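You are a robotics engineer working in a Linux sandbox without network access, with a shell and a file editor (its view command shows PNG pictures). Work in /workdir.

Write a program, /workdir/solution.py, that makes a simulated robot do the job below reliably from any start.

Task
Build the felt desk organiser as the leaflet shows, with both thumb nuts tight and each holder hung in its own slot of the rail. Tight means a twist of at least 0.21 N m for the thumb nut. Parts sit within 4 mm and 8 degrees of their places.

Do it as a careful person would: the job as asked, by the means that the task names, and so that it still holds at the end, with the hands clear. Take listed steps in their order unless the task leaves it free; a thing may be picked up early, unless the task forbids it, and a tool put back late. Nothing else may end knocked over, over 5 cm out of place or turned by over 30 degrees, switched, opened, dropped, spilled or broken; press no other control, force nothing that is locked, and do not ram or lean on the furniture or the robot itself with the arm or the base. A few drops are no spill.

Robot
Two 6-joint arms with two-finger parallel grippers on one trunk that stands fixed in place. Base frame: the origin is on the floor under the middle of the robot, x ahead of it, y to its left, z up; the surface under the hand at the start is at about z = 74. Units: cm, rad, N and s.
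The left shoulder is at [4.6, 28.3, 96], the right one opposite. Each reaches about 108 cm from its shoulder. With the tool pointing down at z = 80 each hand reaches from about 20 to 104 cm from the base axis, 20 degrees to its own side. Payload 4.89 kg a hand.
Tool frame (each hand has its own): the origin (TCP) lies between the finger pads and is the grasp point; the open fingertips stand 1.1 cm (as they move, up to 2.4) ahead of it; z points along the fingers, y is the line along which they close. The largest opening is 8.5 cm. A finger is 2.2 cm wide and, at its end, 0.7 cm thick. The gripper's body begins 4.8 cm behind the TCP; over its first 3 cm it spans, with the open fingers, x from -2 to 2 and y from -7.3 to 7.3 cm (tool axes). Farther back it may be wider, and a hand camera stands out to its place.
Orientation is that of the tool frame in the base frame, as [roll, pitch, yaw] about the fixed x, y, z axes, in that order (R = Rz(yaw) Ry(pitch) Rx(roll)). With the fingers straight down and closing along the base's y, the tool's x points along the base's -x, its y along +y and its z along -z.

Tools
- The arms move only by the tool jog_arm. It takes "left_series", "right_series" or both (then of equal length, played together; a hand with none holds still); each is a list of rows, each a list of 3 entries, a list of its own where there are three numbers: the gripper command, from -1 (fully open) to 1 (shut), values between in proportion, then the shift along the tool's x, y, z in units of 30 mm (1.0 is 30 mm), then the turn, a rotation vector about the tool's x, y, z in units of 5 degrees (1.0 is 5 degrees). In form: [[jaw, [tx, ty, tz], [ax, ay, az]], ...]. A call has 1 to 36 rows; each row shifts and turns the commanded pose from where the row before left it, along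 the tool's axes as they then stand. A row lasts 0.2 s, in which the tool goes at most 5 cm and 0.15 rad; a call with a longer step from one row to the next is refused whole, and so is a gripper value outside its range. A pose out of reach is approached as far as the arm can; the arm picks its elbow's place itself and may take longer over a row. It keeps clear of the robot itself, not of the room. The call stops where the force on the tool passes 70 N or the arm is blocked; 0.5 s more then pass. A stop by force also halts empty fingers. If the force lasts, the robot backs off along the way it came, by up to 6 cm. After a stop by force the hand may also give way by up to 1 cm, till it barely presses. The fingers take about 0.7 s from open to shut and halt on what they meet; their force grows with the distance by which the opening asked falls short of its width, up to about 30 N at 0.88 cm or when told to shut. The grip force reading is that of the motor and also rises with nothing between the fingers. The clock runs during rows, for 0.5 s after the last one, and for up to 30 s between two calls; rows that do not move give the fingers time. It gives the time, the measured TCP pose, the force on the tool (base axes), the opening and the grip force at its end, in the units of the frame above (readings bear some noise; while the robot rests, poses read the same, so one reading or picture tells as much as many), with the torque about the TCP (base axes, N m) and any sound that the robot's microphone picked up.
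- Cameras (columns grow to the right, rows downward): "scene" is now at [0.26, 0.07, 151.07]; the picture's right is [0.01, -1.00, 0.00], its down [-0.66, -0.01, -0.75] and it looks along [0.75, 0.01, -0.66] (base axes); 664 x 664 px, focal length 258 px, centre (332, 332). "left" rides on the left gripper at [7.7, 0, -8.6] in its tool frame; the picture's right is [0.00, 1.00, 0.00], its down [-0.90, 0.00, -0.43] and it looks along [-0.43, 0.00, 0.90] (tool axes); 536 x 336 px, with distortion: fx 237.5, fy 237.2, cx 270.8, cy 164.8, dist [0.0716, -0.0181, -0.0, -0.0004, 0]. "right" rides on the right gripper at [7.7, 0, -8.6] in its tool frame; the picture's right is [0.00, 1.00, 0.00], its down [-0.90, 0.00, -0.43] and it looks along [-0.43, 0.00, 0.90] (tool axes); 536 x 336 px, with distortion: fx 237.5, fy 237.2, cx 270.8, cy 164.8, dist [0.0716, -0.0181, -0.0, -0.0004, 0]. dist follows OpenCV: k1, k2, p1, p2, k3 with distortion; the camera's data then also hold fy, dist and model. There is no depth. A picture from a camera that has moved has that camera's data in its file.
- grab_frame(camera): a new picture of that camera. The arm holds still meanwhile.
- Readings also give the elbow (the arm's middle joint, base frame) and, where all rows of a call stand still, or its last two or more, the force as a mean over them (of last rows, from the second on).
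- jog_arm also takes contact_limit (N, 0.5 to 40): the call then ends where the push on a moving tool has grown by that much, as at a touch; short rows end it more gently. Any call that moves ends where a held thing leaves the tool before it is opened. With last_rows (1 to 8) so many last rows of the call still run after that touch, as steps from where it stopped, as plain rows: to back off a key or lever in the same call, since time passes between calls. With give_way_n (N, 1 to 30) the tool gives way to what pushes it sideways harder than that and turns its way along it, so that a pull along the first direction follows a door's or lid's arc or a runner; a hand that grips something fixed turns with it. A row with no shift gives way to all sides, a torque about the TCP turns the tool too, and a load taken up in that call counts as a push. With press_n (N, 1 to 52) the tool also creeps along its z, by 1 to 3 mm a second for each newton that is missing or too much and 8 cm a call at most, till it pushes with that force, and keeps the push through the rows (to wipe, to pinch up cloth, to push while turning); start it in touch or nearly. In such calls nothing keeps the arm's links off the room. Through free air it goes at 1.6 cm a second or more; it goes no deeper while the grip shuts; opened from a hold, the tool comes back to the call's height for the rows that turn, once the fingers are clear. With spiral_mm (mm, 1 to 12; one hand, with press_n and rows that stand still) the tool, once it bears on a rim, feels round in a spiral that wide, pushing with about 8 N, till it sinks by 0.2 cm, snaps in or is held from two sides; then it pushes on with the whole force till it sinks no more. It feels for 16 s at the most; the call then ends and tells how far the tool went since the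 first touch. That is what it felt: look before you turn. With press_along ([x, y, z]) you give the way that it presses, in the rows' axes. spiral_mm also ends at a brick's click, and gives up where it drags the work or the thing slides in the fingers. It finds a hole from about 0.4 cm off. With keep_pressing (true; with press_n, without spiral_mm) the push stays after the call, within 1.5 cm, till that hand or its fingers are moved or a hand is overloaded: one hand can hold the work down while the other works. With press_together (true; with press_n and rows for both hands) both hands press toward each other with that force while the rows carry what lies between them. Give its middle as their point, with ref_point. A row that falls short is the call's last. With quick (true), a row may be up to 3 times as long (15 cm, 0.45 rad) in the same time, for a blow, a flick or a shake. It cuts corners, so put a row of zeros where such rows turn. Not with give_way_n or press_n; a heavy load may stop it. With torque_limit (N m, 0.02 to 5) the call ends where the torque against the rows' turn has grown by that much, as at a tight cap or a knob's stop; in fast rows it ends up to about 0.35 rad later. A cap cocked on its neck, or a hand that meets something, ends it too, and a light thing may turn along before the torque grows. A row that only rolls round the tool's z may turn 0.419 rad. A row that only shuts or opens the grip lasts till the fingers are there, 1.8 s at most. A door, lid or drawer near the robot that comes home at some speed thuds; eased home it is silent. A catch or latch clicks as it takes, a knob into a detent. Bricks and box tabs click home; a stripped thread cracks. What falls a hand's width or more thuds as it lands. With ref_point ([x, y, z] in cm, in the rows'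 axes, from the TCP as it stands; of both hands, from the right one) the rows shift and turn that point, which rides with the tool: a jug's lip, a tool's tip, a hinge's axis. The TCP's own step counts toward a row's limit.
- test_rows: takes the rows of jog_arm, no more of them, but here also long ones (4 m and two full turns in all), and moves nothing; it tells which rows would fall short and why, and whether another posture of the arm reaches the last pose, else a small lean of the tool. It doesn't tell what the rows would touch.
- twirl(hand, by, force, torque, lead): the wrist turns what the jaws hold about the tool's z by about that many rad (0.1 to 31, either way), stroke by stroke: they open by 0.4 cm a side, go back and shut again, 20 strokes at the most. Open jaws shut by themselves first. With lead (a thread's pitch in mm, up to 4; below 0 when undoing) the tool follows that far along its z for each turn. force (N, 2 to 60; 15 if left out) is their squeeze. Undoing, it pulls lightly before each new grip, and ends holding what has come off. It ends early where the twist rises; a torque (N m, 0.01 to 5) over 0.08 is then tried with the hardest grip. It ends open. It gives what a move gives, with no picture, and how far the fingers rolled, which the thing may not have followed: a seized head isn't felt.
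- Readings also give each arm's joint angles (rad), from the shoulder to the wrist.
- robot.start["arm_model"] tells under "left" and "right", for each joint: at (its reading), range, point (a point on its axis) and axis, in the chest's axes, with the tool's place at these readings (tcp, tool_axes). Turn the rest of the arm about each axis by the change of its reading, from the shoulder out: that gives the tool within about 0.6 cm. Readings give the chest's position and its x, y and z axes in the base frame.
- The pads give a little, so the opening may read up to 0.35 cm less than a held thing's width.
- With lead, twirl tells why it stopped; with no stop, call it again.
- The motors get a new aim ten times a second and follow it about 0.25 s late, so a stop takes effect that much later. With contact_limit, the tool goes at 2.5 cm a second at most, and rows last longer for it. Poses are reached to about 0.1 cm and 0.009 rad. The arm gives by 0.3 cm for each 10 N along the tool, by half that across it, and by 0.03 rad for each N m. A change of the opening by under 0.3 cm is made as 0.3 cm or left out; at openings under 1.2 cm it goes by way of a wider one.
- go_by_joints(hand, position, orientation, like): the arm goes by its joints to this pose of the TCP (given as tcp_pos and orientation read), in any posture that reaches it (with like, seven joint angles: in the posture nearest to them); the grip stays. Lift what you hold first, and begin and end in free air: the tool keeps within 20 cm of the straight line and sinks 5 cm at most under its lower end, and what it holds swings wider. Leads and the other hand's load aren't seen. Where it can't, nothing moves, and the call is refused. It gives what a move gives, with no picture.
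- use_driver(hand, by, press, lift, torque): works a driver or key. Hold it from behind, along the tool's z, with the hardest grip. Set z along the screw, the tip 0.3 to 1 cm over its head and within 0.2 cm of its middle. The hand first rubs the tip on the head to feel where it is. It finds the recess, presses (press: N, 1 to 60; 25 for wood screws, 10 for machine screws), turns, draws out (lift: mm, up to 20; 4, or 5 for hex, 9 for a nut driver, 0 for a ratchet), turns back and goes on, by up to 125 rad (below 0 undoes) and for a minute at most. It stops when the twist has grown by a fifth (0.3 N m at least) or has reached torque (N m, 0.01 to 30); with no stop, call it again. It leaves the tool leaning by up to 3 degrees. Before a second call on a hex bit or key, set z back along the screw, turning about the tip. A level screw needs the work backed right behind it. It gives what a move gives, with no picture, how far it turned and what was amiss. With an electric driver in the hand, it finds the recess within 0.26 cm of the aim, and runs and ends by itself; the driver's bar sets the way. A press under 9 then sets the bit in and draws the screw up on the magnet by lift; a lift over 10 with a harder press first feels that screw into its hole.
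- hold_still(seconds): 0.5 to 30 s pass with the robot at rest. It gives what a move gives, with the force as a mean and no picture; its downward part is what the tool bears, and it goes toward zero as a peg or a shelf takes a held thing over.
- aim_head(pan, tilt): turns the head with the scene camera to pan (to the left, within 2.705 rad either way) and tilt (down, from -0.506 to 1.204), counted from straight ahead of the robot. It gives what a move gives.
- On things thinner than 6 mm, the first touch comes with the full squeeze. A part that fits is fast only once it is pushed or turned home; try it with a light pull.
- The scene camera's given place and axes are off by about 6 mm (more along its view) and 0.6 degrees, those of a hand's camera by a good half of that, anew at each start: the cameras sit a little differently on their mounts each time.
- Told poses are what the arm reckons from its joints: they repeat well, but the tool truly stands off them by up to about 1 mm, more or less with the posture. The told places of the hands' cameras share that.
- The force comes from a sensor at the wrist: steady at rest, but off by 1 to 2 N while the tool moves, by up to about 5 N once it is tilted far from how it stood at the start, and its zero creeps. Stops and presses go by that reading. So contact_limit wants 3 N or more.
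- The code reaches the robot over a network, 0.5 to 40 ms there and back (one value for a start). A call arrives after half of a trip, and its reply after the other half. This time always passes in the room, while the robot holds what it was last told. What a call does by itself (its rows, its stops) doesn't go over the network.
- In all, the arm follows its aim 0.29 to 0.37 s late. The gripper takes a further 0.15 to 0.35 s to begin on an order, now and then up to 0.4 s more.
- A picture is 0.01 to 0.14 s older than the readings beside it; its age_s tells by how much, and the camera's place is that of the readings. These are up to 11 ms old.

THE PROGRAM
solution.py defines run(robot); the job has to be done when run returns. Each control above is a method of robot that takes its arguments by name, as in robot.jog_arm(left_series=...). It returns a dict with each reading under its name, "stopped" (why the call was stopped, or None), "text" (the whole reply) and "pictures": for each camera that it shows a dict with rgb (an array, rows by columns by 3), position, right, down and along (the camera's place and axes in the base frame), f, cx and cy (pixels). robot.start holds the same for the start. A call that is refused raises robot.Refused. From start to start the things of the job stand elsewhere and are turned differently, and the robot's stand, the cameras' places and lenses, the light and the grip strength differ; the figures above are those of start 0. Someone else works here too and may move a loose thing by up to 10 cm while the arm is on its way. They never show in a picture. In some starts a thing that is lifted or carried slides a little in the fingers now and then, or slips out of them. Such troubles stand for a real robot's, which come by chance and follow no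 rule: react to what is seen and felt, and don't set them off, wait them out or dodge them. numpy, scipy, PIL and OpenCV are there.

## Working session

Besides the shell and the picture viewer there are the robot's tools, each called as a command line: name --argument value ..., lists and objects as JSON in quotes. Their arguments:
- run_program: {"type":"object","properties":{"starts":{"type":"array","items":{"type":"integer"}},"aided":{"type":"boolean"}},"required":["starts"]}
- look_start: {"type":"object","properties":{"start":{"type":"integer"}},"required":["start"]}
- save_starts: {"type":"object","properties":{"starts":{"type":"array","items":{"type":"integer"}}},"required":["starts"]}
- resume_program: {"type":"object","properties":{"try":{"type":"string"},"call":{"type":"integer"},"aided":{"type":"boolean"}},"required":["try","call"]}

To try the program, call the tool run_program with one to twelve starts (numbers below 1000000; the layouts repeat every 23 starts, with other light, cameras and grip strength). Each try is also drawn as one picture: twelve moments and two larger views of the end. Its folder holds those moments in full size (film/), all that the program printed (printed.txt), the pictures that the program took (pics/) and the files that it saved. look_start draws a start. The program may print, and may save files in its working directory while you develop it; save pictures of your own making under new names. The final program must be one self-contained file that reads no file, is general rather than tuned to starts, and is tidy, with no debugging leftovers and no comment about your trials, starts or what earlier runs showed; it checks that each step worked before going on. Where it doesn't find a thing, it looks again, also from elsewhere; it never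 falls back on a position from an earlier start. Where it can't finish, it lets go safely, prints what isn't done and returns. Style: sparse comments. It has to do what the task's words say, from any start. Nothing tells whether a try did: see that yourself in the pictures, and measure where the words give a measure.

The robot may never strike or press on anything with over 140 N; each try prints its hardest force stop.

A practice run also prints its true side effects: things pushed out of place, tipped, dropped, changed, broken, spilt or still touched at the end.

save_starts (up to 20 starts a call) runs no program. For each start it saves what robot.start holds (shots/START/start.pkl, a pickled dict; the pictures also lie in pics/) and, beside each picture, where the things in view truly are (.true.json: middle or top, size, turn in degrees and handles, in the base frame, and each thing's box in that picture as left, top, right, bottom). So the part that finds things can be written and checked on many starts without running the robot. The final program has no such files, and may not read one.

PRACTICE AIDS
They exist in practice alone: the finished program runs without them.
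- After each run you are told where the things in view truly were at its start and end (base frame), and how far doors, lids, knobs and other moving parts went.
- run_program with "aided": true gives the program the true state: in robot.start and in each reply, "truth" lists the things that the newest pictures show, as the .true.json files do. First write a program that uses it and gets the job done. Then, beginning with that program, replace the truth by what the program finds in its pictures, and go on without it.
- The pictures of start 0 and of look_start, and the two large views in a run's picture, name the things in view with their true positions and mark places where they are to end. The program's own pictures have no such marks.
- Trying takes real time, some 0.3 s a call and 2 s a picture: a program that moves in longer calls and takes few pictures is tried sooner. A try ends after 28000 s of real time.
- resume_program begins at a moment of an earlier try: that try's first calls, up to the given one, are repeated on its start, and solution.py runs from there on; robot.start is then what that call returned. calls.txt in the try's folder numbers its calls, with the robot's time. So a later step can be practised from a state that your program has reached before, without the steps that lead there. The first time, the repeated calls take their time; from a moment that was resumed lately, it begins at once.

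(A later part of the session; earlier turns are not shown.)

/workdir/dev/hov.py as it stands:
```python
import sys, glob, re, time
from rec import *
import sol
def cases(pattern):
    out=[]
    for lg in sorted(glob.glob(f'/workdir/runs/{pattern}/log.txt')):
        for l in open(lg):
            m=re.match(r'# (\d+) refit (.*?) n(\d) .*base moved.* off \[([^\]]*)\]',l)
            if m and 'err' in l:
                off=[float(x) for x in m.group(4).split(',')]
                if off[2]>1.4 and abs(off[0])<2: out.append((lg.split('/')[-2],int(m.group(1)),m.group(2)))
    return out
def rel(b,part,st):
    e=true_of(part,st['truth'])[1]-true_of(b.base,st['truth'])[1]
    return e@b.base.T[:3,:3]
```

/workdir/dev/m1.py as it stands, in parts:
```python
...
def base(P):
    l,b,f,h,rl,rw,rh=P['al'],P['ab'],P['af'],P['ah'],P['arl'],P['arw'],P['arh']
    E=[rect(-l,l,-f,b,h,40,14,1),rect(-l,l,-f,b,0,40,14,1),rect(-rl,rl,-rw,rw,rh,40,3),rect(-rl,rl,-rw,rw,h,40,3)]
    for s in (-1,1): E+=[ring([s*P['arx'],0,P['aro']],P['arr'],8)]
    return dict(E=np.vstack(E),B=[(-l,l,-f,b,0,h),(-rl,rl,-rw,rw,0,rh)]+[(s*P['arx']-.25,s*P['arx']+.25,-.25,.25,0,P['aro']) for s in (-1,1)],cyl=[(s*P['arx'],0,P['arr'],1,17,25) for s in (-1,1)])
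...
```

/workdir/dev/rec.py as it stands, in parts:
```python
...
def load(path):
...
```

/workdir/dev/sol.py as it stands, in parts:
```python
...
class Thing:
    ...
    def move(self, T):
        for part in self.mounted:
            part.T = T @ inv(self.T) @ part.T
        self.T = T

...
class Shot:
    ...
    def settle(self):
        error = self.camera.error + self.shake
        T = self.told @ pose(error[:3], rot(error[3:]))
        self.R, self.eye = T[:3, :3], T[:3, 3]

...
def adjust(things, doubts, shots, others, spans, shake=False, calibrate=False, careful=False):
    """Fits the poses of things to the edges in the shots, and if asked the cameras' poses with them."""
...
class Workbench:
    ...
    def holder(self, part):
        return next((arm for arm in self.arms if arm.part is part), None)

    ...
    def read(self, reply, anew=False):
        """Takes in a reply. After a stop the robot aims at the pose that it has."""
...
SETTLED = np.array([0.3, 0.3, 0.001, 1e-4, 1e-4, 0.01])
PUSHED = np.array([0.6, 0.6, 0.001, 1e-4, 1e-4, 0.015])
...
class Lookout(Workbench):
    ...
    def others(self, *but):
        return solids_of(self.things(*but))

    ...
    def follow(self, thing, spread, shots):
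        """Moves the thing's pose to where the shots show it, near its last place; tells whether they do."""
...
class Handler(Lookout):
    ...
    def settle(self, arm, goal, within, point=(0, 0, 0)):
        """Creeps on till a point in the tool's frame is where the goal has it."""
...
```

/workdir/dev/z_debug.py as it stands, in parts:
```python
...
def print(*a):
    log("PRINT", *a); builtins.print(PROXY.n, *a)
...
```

```bash
cd /workdir/dev; export OMP_NUM_THREADS=1 OPENBLAS_NUM_THREADS=1; cat > hov1.py <<'E'
from hov import *
half=int(sys.argv[1])
C=[c for c in cases('03[2568]_*')+cases('029_*') if 'panel' not in c[2] and c[2]!='rail'][half::2]
def final(b,part,shots,shake,spans):
    sol.SHAKE=np.array(shake)
    spread=b.spread(part)
    sol.adjust([part,b.base],[spread@spread.T,SETTLED],shots,b.others(part,b.base),spans,shake=True,careful=True)
V={'now':([.06,.06,.06,.0015,.0015,.0015],(3,2,1.5,1.5)),
   'z.25':([.06,.06,.25,.0015,.0015,.0015],(3,2,1.5,1.5)),
   'all.2':([.15,.15,.3,.003,.003,.003],(3,2,1.5,1.5)),
   'all.2w':([.15,.15,.3,.003,.003,.003],(5,4,3,2,1.5,1.5)),
   'noww':([.06,.06,.06,.0015,.0015,.0015],(5,4,3,2,1.5,1.5))}
res=[]
for run,n,name in C:
    b,part,shots,st=load(f'{run}/refit_{n:04d}.pkl')
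    if not b.holder(part): continue
    b.follow(b.base,np.diag(PUSHED),shots); b.follow(part,b.spread(part),shots)
    B,P=b.base.T,part.T; r={'pre':rel(b,part,st)}
    for k,(shake,spans) in V.items():
        b.base.move(B); part.T=P
        for s in shots: s.shake=np.zeros(6); s.settle()
        final(b,part,shots,shake,spans); r[k]=rel(b,part,st)
    res.append((run,n,name,r))
pickle.dump(res,open(f'hov{half}.pkl','wb'))
E
cat > hov2.py <<'E'
import pickle,numpy as np
res=sum((pickle.load(open(f'hov{h}.pkl','rb')) for h in (0,1)),[])
for kind in ('post','bar','nut','hook','pocket','dish','cup'):
    R=[r for r in res if r[2].endswith(kind) and np.isfinite(r[3]['pre']).all()]
    print(kind,len(R))
    for k in R[0][3]:
        e=np.array([r[3][k] for r in R]); d=np.linalg.norm(e[:,:2],axis=1)
        print(f'  {k:8s} mean {e.mean(0).round(2)} sd {e.std(0).round(3)} d rms {np.sqrt((d**2).mean()):.3f} p90 {np.percentile(d,90):.2f} top {np.sort(d)[::-1][:5].round(2)}')
E
time (python hov1.py 0 & python hov1.py 1; wait); python hov2.py
```

```text
post 84
  pre      mean [ 0.02  0.07 -0.02] sd [0.082 0.104 0.084] d rms 0.149 p90 0.22 top [0.35 0.32 0.29 0.29 0.29]
  now      mean [ 0.02  0.06 -0.01] sd [0.079 0.099 0.079] d rms 0.143 p90 0.22 top [0.34 0.33 0.29 0.29 0.25]
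  z.25     mean [ 0.02  0.06 -0.02] sd [0.078 0.099 0.079] d rms 0.142 p90 0.21 top [0.34 0.31 0.3  0.29 0.25]
  all.2    mean [ 0.02  0.06 -0.  ] sd [0.072 0.09  0.075] d rms 0.129 p90 0.18 top [0.32 0.3  0.27 0.25 0.24]
  all.2w   mean [0.01 0.05 0.  ] sd [0.063 0.088 0.066] d rms 0.121 p90 0.18 top [0.27 0.25 0.21 0.2  0.19]
  noww     mean [ 0.01  0.06 -0.01] sd [0.075 0.098 0.07 ] d rms 0.140 p90 0.20 top [0.33 0.32 0.29 0.26 0.24]
bar 41
  pre      mean [ 0.03  0.01 -0.02] sd [0.065 0.064 0.07 ] d rms 0.097 p90 0.13 top [0.28 0.15 0.14 0.14 0.13]
  now      mean [0.03 0.01 0.01] sd [0.067 0.062 0.059] d rms 0.099 p90 0.13 top [0.28 0.14 0.14 0.13 0.13]
  z.25     mean [0.03 0.01 0.01] sd [0.069 0.059 0.059] d rms 0.097 p90 0.13 top [0.27 0.14 0.14 0.14 0.13]
  all.2    mean [0.04 0.02 0.03] sd [0.07  0.054 0.055] d rms 0.098 p90 0.14 top [0.26 0.15 0.15 0.14 0.14]
  all.2w   mean [0.04 0.02 0.03] sd [0.07  0.051 0.056] d rms 0.097 p90 0.14 top [0.22 0.15 0.14 0.14 0.14]
  noww     mean [0.03 0.02 0.01] sd [0.067 0.06  0.059] d rms 0.098 p90 0.13 top [0.26 0.15 0.14 0.13 0.13]
nut 75
  pre      mean [ 0.01  0.09 -0.05] sd [0.1   0.098 0.069] d rms 0.165 p90 0.26 top [0.54 0.41 0.38 0.31 0.31]
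  now      mean [ 0.02  0.08 -0.05] sd [0.092 0.089 0.066] d rms 0.153 p90 0.24 top [0.52 0.36 0.32 0.3  0.29]
  z.25     mean [ 0.02  0.08 -0.05] sd [0.091 0.085 0.066] d rms 0.147 p90 0.23 top [0.51 0.35 0.31 0.29 0.29]
  all.2    mean [ 0.02  0.07 -0.04] sd [0.083 0.08  0.06 ] d rms 0.137 p90 0.22 top [0.5  0.33 0.27 0.25 0.23]
  all.2w   mean [ 0.02  0.07 -0.04] sd [0.08  0.07  0.059] d rms 0.128 p90 0.21 top [0.35 0.32 0.27 0.23 0.23]
  noww     mean [ 0.02  0.08 -0.04] sd [0.091 0.085 0.065] d rms 0.150 p90 0.24 top [0.47 0.35 0.31 0.3  0.29]
hook 38
  pre      mean [ 0.01  0.06 -0.03] sd [0.083 0.101 0.079] d rms 0.144 p90 0.23 top [0.49 0.25 0.23 0.23 0.22]
  now      mean [ 0.01  0.06 -0.03] sd [0.077 0.101 0.075] d rms 0.141 p90 0.20 top [0.51 0.24 0.22 0.21 0.19]
  z.25     mean [ 0.01  0.07 -0.03] sd [0.075 0.101 0.073] d rms 0.143 p90 0.20 top [0.52 0.23 0.21 0.2  0.19]
  all.2    mean [ 0.01  0.07 -0.03] sd [0.068 0.101 0.065] d rms 0.140 p90 0.18 top [0.54 0.22 0.21 0.18 0.18]
  all.2w   mean [ 0.01  0.07 -0.04] sd [0.064 0.075 0.066] d rms 0.119 p90 0.18 top [0.33 0.22 0.21 0.18 0.17]
  noww     mean [ 0.01  0.06 -0.02] sd [0.077 0.078 0.078] d rms 0.123 p90 0.20 top [0.3  0.24 0.21 0.2  0.2 ]
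pocket 39
  pre      mean [0.01 0.04 0.02] sd [0.081 0.061 0.06 ] d rms 0.109 p90 0.16 top [0.18 0.18 0.17 0.16 0.16]
  now      mean [0.01 0.04 0.02] sd [0.083 0.053 0.053] d rms 0.108 p90 0.15 top [0.2  0.2  0.16 0.16 0.15]
  z.25     mean [0.01 0.04 0.01] sd [0.079 0.049 0.055] d rms 0.103 p90 0.14 top [0.2  0.19 0.15 0.15 0.14]
  all.2    mean [0.   0.05 0.01] sd [0.071 0.043 0.05 ] d rms 0.096 p90 0.14 top [0.18 0.16 0.14 0.14 0.14]
  all.2w   mean [0.01 0.05 0.01] sd [0.071 0.047 0.051] d rms 0.097 p90 0.14 top [0.18 0.17 0.15 0.14 0.14]
  noww     mean [0.01 0.04 0.03] sd [0.081 0.056 0.054] d rms 0.107 p90 0.15 top [0.2  0.2  0.16 0.15 0.15]
dish 38
  pre      mean [-0.01  0.07 -0.  ] sd [0.113 0.067 0.069] d rms 0.150 p90 0.24 top [0.28 0.27 0.26 0.25 0.23]
  now      mean [-0.01  0.06  0.01] sd [0.104 0.064 0.066] d rms 0.138 p90 0.24 top [0.27 0.26 0.26 0.24 0.23]
  z.25     mean [-0.01  0.06  0.  ] sd [0.106 0.063 0.063] d rms 0.139 p90 0.23 top [0.27 0.27 0.25 0.23 0.23]
  all.2    mean [-0.    0.05  0.02] sd [0.097 0.061 0.065] d rms 0.127 p90 0.21 top [0.25 0.24 0.24 0.22 0.2 ]
  all.2w   mean [-0.    0.06  0.02] sd [0.089 0.06  0.069] d rms 0.121 p90 0.18 top [0.23 0.22 0.2  0.19 0.18]
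  noww     mean [-0.01  0.07  0.01] sd [0.105 0.064 0.067] d rms 0.140 p90 0.24 top [0.28 0.27 0.25 0.25 0.23]
cup 39
  pre      mean [-0.04  0.06  0.04] sd [0.082 0.066 0.058] d rms 0.127 p90 0.19 top [0.28 0.27 0.23 0.19 0.19]
  now      mean [-0.04  0.05  0.05] sd [0.081 0.056 0.053] d rms 0.118 p90 0.19 top [0.27 0.23 0.22 0.21 0.18]
  z.25     mean [-0.03  0.05  0.05] sd [0.079 0.056 0.048] d rms 0.115 p90 0.18 top [0.27 0.22 0.21 0.18 0.18]
  all.2    mean [-0.03  0.04  0.06] sd [0.077 0.051 0.043] d rms 0.106 p90 0.17 top [0.26 0.22 0.19 0.18 0.17]
  all.2w   mean [-0.03  0.04  0.07] sd [0.077 0.056 0.047] d rms 0.108 p90 0.18 top [0.26 0.22 0.2  0.18 0.18]
  noww     mean [-0.04  0.05  0.06] sd [0.079 0.055 0.05 ] d rms 0.114 p90 0.17 top [0.27 0.22 0.2  0.18 0.16]
real	1m47.174s
user	3m29.200s
sys	0m1.179s
```

```bash
cd /workdir/dev; export OMP_NUM_THREADS=1 OPENBLAS_NUM_THREADS=1; python - <<'E'
s=open('hov1.py').read()
a=s.index("V={"); b=s.index("res=[]")
s=s[:a]+'''V={'now':([.06,.06,.06,.0015,.0015,.0015],(3,2,1.5,1.5)),
   '.15w':([.15,.15,.3,.003,.003,.003],(5,4,3,2,1.5,1.5)),
   '.15w5':([.15,.15,.3,.003,.003,.003],(5,3,2,1.5,1.5)),
   '.15w7':([.15,.15,.3,.003,.003,.003],(7,5,3,2,1.5,1.5)),
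   '.25w':([.25,.25,.4,.005,.005,.005],(5,4,3,2,1.5,1.5)),
   '.4w':([.4,.4,.5,.008,.008,.008],(5,4,3,2,1.5,1.5)),
   'tr.3w':([.3,.3,.4,.002,.002,.002],(5,4,3,2,1.5,1.5)),
   'rot.008w':([.1,.1,.2,.008,.008,.008],(5,4,3,2,1.5,1.5)),
}
'''+s[b:]
open('hov1.py','w').write(s)
E
time (python hov1.py 0 & python hov1.py 1; wait); python hov2.py
```

```text
post 84
  pre      mean [ 0.02  0.07 -0.02] sd [0.082 0.104 0.084] d rms 0.149 p90 0.22 top [0.35 0.32 0.29 0.29 0.29]
  now      mean [ 0.02  0.06 -0.01] sd [0.079 0.099 0.079] d rms 0.143 p90 0.22 top [0.34 0.33 0.29 0.29 0.25]
  .15w     mean [0.01 0.05 0.  ] sd [0.063 0.088 0.066] d rms 0.121 p90 0.18 top [0.27 0.25 0.21 0.2  0.19]
  .15w5    mean [ 0.01  0.06 -0.  ] sd [0.062 0.087 0.075] d rms 0.121 p90 0.18 top [0.27 0.25 0.21 0.2  0.2 ]
  .15w7    mean [0.01 0.05 0.  ] sd [0.063 0.088 0.066] d rms 0.121 p90 0.18 top [0.27 0.25 0.2  0.2  0.19]
  .25w     mean [0.01 0.05 0.01] sd [0.061 0.085 0.074] d rms 0.116 p90 0.18 top [0.26 0.25 0.2  0.19 0.19]
  .4w      mean [0.01 0.05 0.01] sd [0.061 0.084 0.073] d rms 0.117 p90 0.18 top [0.24 0.24 0.19 0.19 0.19]
  tr.3w    mean [0.   0.05 0.02] sd [0.061 0.086 0.074] d rms 0.116 p90 0.17 top [0.26 0.25 0.21 0.19 0.19]
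  rot.008w mean [0.01 0.05 0.01] sd [0.063 0.082 0.073] d rms 0.116 p90 0.17 top [0.25 0.24 0.19 0.19 0.18]
bar 41
  pre      mean [ 0.03  0.01 -0.02] sd [0.065 0.064 0.07 ] d rms 0.097 p90 0.13 top [0.28 0.15 0.14 0.14 0.13]
  now      mean [0.03 0.01 0.01] sd [0.067 0.062 0.059] d rms 0.099 p90 0.13 top [0.28 0.14 0.14 0.13 0.13]
  .15w     mean [0.04 0.02 0.03] sd [0.07  0.051 0.056] d rms 0.097 p90 0.14 top [0.22 0.15 0.14 0.14 0.14]
  .15w5    mean [0.04 0.02 0.03] sd [0.07  0.051 0.056] d rms 0.097 p90 0.14 top [0.22 0.15 0.15 0.14 0.14]
  .15w7    mean [0.04 0.02 0.03] sd [0.07  0.051 0.056] d rms 0.097 p90 0.14 top [0.22 0.15 0.14 0.14 0.14]
  .25w     mean [0.04 0.02 0.03] sd [0.072 0.051 0.055] d rms 0.099 p90 0.14 top [0.22 0.16 0.15 0.15 0.14]
  .4w      mean [0.04 0.02 0.04] sd [0.074 0.051 0.055] d rms 0.102 p90 0.15 top [0.22 0.18 0.16 0.15 0.15]
  tr.3w    mean [0.04 0.02 0.03] sd [0.071 0.051 0.055] d rms 0.097 p90 0.14 top [0.22 0.15 0.15 0.15 0.14]
  rot.008w mean [0.04 0.02 0.04] sd [0.073 0.052 0.06 ] d rms 0.101 p90 0.14 top [0.23 0.16 0.15 0.14 0.14]
nut 75
  pre      mean [ 0.01  0.09 -0.05] sd [0.1   0.098 0.069] d rms 0.165 p90 0.26 top [0.54 0.41 0.38 0.31 0.31]
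  now      mean [ 0.02  0.08 -0.05] sd [0.092 0.089 0.066] d rms 0.153 p90 0.24 top [0.52 0.36 0.32 0.3  0.29]
  .15w     mean [ 0.02  0.07 -0.04] sd [0.08  0.07  0.059] d rms 0.128 p90 0.21 top [0.35 0.32 0.27 0.23 0.23]
  .15w5    mean [ 0.02  0.07 -0.04] sd [0.08  0.07  0.059] d rms 0.129 p90 0.21 top [0.35 0.32 0.27 0.25 0.23]
  .15w7    mean [ 0.02  0.07 -0.04] sd [0.082 0.07  0.06 ] d rms 0.130 p90 0.22 top [0.35 0.33 0.27 0.25 0.23]
  .25w     mean [ 0.02  0.07 -0.04] sd [0.076 0.068 0.058] d rms 0.124 p90 0.19 top [0.33 0.32 0.26 0.23 0.23]
  .4w      mean [ 0.02  0.07 -0.04] sd [0.078 0.068 0.062] d rms 0.126 p90 0.20 top [0.33 0.32 0.26 0.23 0.22]
  tr.3w    mean [ 0.02  0.07 -0.03] sd [0.078 0.068 0.059] d rms 0.123 p90 0.20 top [0.32 0.32 0.25 0.23 0.22]
  rot.008w mean [ 0.02  0.08 -0.04] sd [0.083 0.072 0.06 ] d rms 0.134 p90 0.22 top [0.34 0.33 0.26 0.25 0.24]
hook 38
  pre      mean [ 0.01  0.06 -0.03] sd [0.083 0.101 0.079] d rms 0.144 p90 0.23 top [0.49 0.25 0.23 0.23 0.22]
  now      mean [ 0.01  0.06 -0.03] sd [0.077 0.101 0.075] d rms 0.141 p90 0.20 top [0.51 0.24 0.22 0.21 0.19]
  .15w     mean [ 0.01  0.07 -0.04] sd [0.064 0.075 0.066] d rms 0.119 p90 0.18 top [0.33 0.22 0.21 0.18 0.17]
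  .15w5    mean [ 0.01  0.07 -0.04] sd [0.064 0.077 0.064] d rms 0.120 p90 0.18 top [0.33 0.22 0.21 0.18 0.18]
  .15w7    mean [ 0.01  0.07 -0.04] sd [0.064 0.076 0.063] d rms 0.120 p90 0.18 top [0.33 0.22 0.22 0.18 0.17]
  .25w     mean [ 0.01  0.07 -0.04] sd [0.06  0.076 0.064] d rms 0.118 p90 0.17 top [0.33 0.22 0.21 0.18 0.17]
  .4w      mean [ 0.01  0.06 -0.03] sd [0.058 0.076 0.067] d rms 0.116 p90 0.17 top [0.33 0.21 0.21 0.18 0.17]
  tr.3w    mean [ 0.01  0.07 -0.04] sd [0.061 0.076 0.064] d rms 0.118 p90 0.18 top [0.33 0.21 0.21 0.19 0.17]
  rot.008w mean [ 0.01  0.06 -0.03] sd [0.062 0.076 0.065] d rms 0.116 p90 0.16 top [0.32 0.22 0.21 0.17 0.15]
pocket 39
  pre      mean [0.01 0.04 0.02] sd [0.081 0.061 0.06 ] d rms 0.109 p90 0.16 top [0.18 0.18 0.17 0.16 0.16]
  now      mean [0.01 0.04 0.02] sd [0.083 0.053 0.053] d rms 0.108 p90 0.15 top [0.2  0.2  0.16 0.16 0.15]
  .15w     mean [0.01 0.05 0.01] sd [0.071 0.047 0.051] d rms 0.097 p90 0.14 top [0.18 0.17 0.15 0.14 0.14]
  .15w5    mean [0.01 0.05 0.01] sd [0.071 0.047 0.052] d rms 0.098 p90 0.14 top [0.18 0.17 0.16 0.14 0.14]
  .15w7    mean [0.01 0.04 0.01] sd [0.07  0.051 0.051] d rms 0.098 p90 0.14 top [0.18 0.17 0.15 0.14 0.14]
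  .25w     mean [0.01 0.05 0.01] sd [0.069 0.047 0.052] d rms 0.096 p90 0.14 top [0.17 0.17 0.14 0.14 0.14]
  .4w      mean [0.01 0.05 0.01] sd [0.068 0.047 0.053] d rms 0.095 p90 0.14 top [0.16 0.15 0.15 0.14 0.14]
  tr.3w    mean [0.01 0.05 0.01] sd [0.068 0.046 0.051] d rms 0.096 p90 0.14 top [0.17 0.16 0.14 0.14 0.14]
  rot.008w mean [0.   0.05 0.02] sd [0.073 0.046 0.049] d rms 0.097 p90 0.13 top [0.2  0.15 0.15 0.14 0.13]
dish 38
  pre      mean [-0.01  0.07 -0.  ] sd [0.113 0.067 0.069] d rms 0.150 p90 0.24 top [0.28 0.27 0.26 0.25 0.23]
  now      mean [-0.01  0.06  0.01] sd [0.104 0.064 0.066] d rms 0.138 p90 0.24 top [0.27 0.26 0.26 0.24 0.23]
  .15w     mean [-0.    0.06  0.02] sd [0.089 0.06  0.069] d rms 0.121 p90 0.18 top [0.23 0.22 0.2  0.19 0.18]
  .15w5    mean [-0.    0.06  0.02] sd [0.089 0.06  0.066] d rms 0.121 p90 0.19 top [0.24 0.22 0.2  0.19 0.19]
  .15w7    mean [-0.    0.06  0.03] sd [0.089 0.059 0.075] d rms 0.120 p90 0.18 top [0.22 0.22 0.2  0.19 0.18]
  .25w     mean [-0.    0.05  0.03] sd [0.085 0.059 0.079] d rms 0.116 p90 0.17 top [0.23 0.2  0.19 0.18 0.17]
  .4w      mean [-0.01  0.05  0.04] sd [0.085 0.058 0.079] d rms 0.114 p90 0.17 top [0.23 0.21 0.2  0.17 0.17]
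  tr.3w    mean [-0.    0.05  0.03] sd [0.085 0.062 0.077] d rms 0.117 p90 0.18 top [0.22 0.21 0.2  0.18 0.18]
  rot.008w mean [-0.01  0.05  0.03] sd [0.092 0.058 0.076] d rms 0.122 p90 0.19 top [0.24 0.21 0.2  0.2  0.18]
cup 39
  pre      mean [-0.04  0.06  0.04] sd [0.082 0.066 0.058] d rms 0.127 p90 0.19 top [0.28 0.27 0.23 0.19 0.19]
  now      mean [-0.04  0.05  0.05] sd [0.081 0.056 0.053] d rms 0.118 p90 0.19 top [0.27 0.23 0.22 0.21 0.18]
  .15w     mean [-0.03  0.04  0.07] sd [0.077 0.056 0.047] d rms 0.108 p90 0.18 top [0.26 0.22 0.2  0.18 0.18]
  .15w5    mean [-0.03  0.04  0.07] sd [0.077 0.051 0.047] d rms 0.106 p90 0.17 top [0.26 0.22 0.19 0.18 0.16]
  .15w7    mean [-0.03  0.04  0.07] sd [0.076 0.056 0.057] d rms 0.108 p90 0.17 top [0.26 0.23 0.22 0.19 0.17]
  .25w     mean [-0.03  0.04  0.08] sd [0.078 0.056 0.05 ] d rms 0.107 p90 0.16 top [0.26 0.21 0.21 0.18 0.16]
  .4w      mean [-0.03  0.04  0.07] sd [0.079 0.056 0.053] d rms 0.108 p90 0.18 top [0.27 0.22 0.22 0.18 0.18]
  tr.3w    mean [-0.03  0.04  0.07] sd [0.079 0.057 0.048] d rms 0.109 p90 0.18 top [0.26 0.23 0.21 0.18 0.18]
  rot.008w mean [-0.03  0.04  0.07] sd [0.077 0.054 0.053] d rms 0.107 p90 0.16 top [0.25 0.23 0.2  0.18 0.16]
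real	2m43.097s
user	5m21.672s
sys	0m1.267s
```

View /workdir/runs/037_start119/film.png

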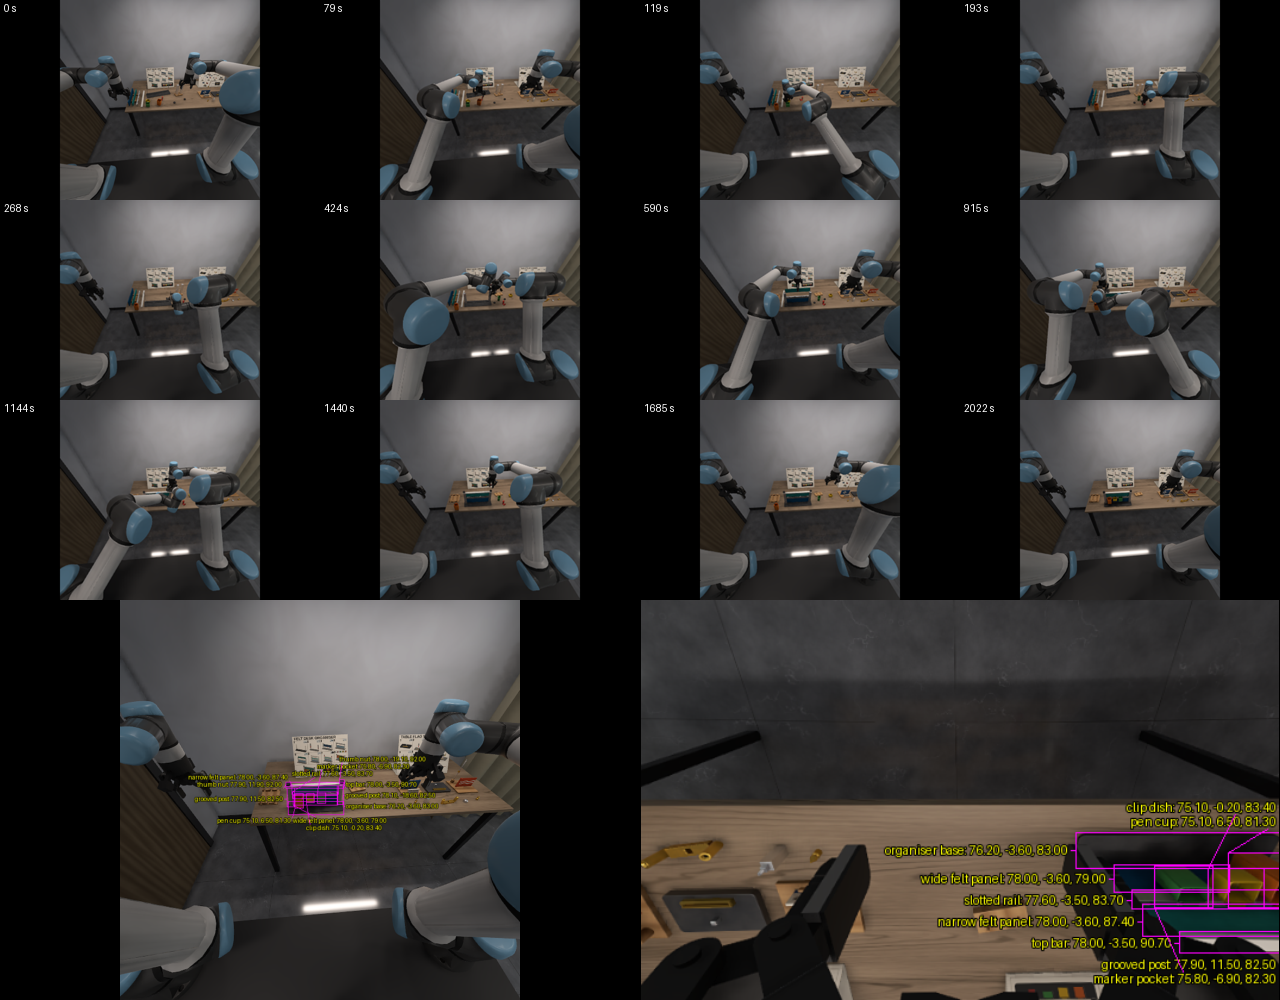

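```bash
cd /workdir; python - <<'E'
import glob,json
calls=[l.split() for l in open('runs/037_start119/calls.txt')]
pics=sorted(glob.glob('runs/037_start119/pics/*.json'),key=lambda f:int(f.split('/')[-1].split('_')[0]))[3:]
g=[c for c in calls if c[3]=='grab_frame']
tw=[c[0] for c in calls if c[3]=='twirl']; print(tw,len(g),len(pics))
for c,p in zip(g,pics):
    if int(tw[-1])<int(c[0])<int(tw[-1])+75:
        j=json.load(open(p)); print(c[0],c[1],p.split('/')[-1],j['position'],j['along'])
E
```

```text
['457', '458', '459', '460', '504', '505', '506', '507', '508', '509'] 240 240
515 1431.4 570_left.json [53.92, -18.96, 101.79] [0.9734, 0.0008, -0.229]
516 1431.5 571_right.json [72.95, -13.43, 102.88] [0.2804, -0.3159, -0.9064]
519 1435.0 574_left.json [53.92, -18.95, 101.77] [0.9737, -0.0001, -0.2278]
520 1435.1 575_right.json [72.93, -13.42, 107.9] [0.2805, -0.3157, -0.9065]
526 1445.5 582_right.json [60.33, -43.36, 92.85] [0.56, 0.3222, -0.7633]
529 1450.5 585_right.json [62.57, -42.09, 83.06] [0.5646, 0.3286, -0.7572]
537 1459.9 593_right.json [66.95, -25.74, 107.95] [0.2825, 0.0736, -0.9564]
540 1463.1 596_right.json [41.64, -24.58, 88.24] [0.9749, -0.0003, -0.2227]
543 1465.1 599_right.json [45.58, -9.79, 88.19] [0.846, -0.4847, -0.2222]
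546 1468.8 602_right.json [74.41, -27.74, 107.89] [0.0129, -0.0133, -0.9998]
551 1480.3 607_left.json [62.03, 4.95, 112.95] [0.5715, 0.102, -0.8143]
554 1482.1 610_left.json [76.43, 3.15, 113.02] [0.6068, -0.002, -0.7948]
557 1484.4 613_left.json [82.03, 28.05, 111.93] [0.4624, -0.1254, -0.8777]
560 1489.7 616_left.json [85.99, 29.98, 112.03] [-0.3477, -0.3467, -0.8712]
563 1492.5 619_left.json [84.06, 35.99, 109.99] [0.0445, -0.5494, -0.8344]
566 1496.2 622_left.json [62.0, 29.99, 112.91] [0.554, -0.0492, -0.831]
571 1501.8 627_right.json [62.0, -13.05, 112.94] [0.5705, -0.1031, -0.8148]
574 1503.8 630_right.json [79.59, -10.12, 112.98] [0.607, 0.0007, -0.7947]
577 1506.1 633_right.json [82.0, -36.03, 111.99] [0.4617, 0.1234, -0.8784]
580 1511.5 636_right.json [85.95, -38.07, 111.96] [-0.343, 0.3473, -0.8728]
583 1514.2 639_right.json [84.0, -44.12, 109.91] [0.0491, 0.5503, -0.8336]
```

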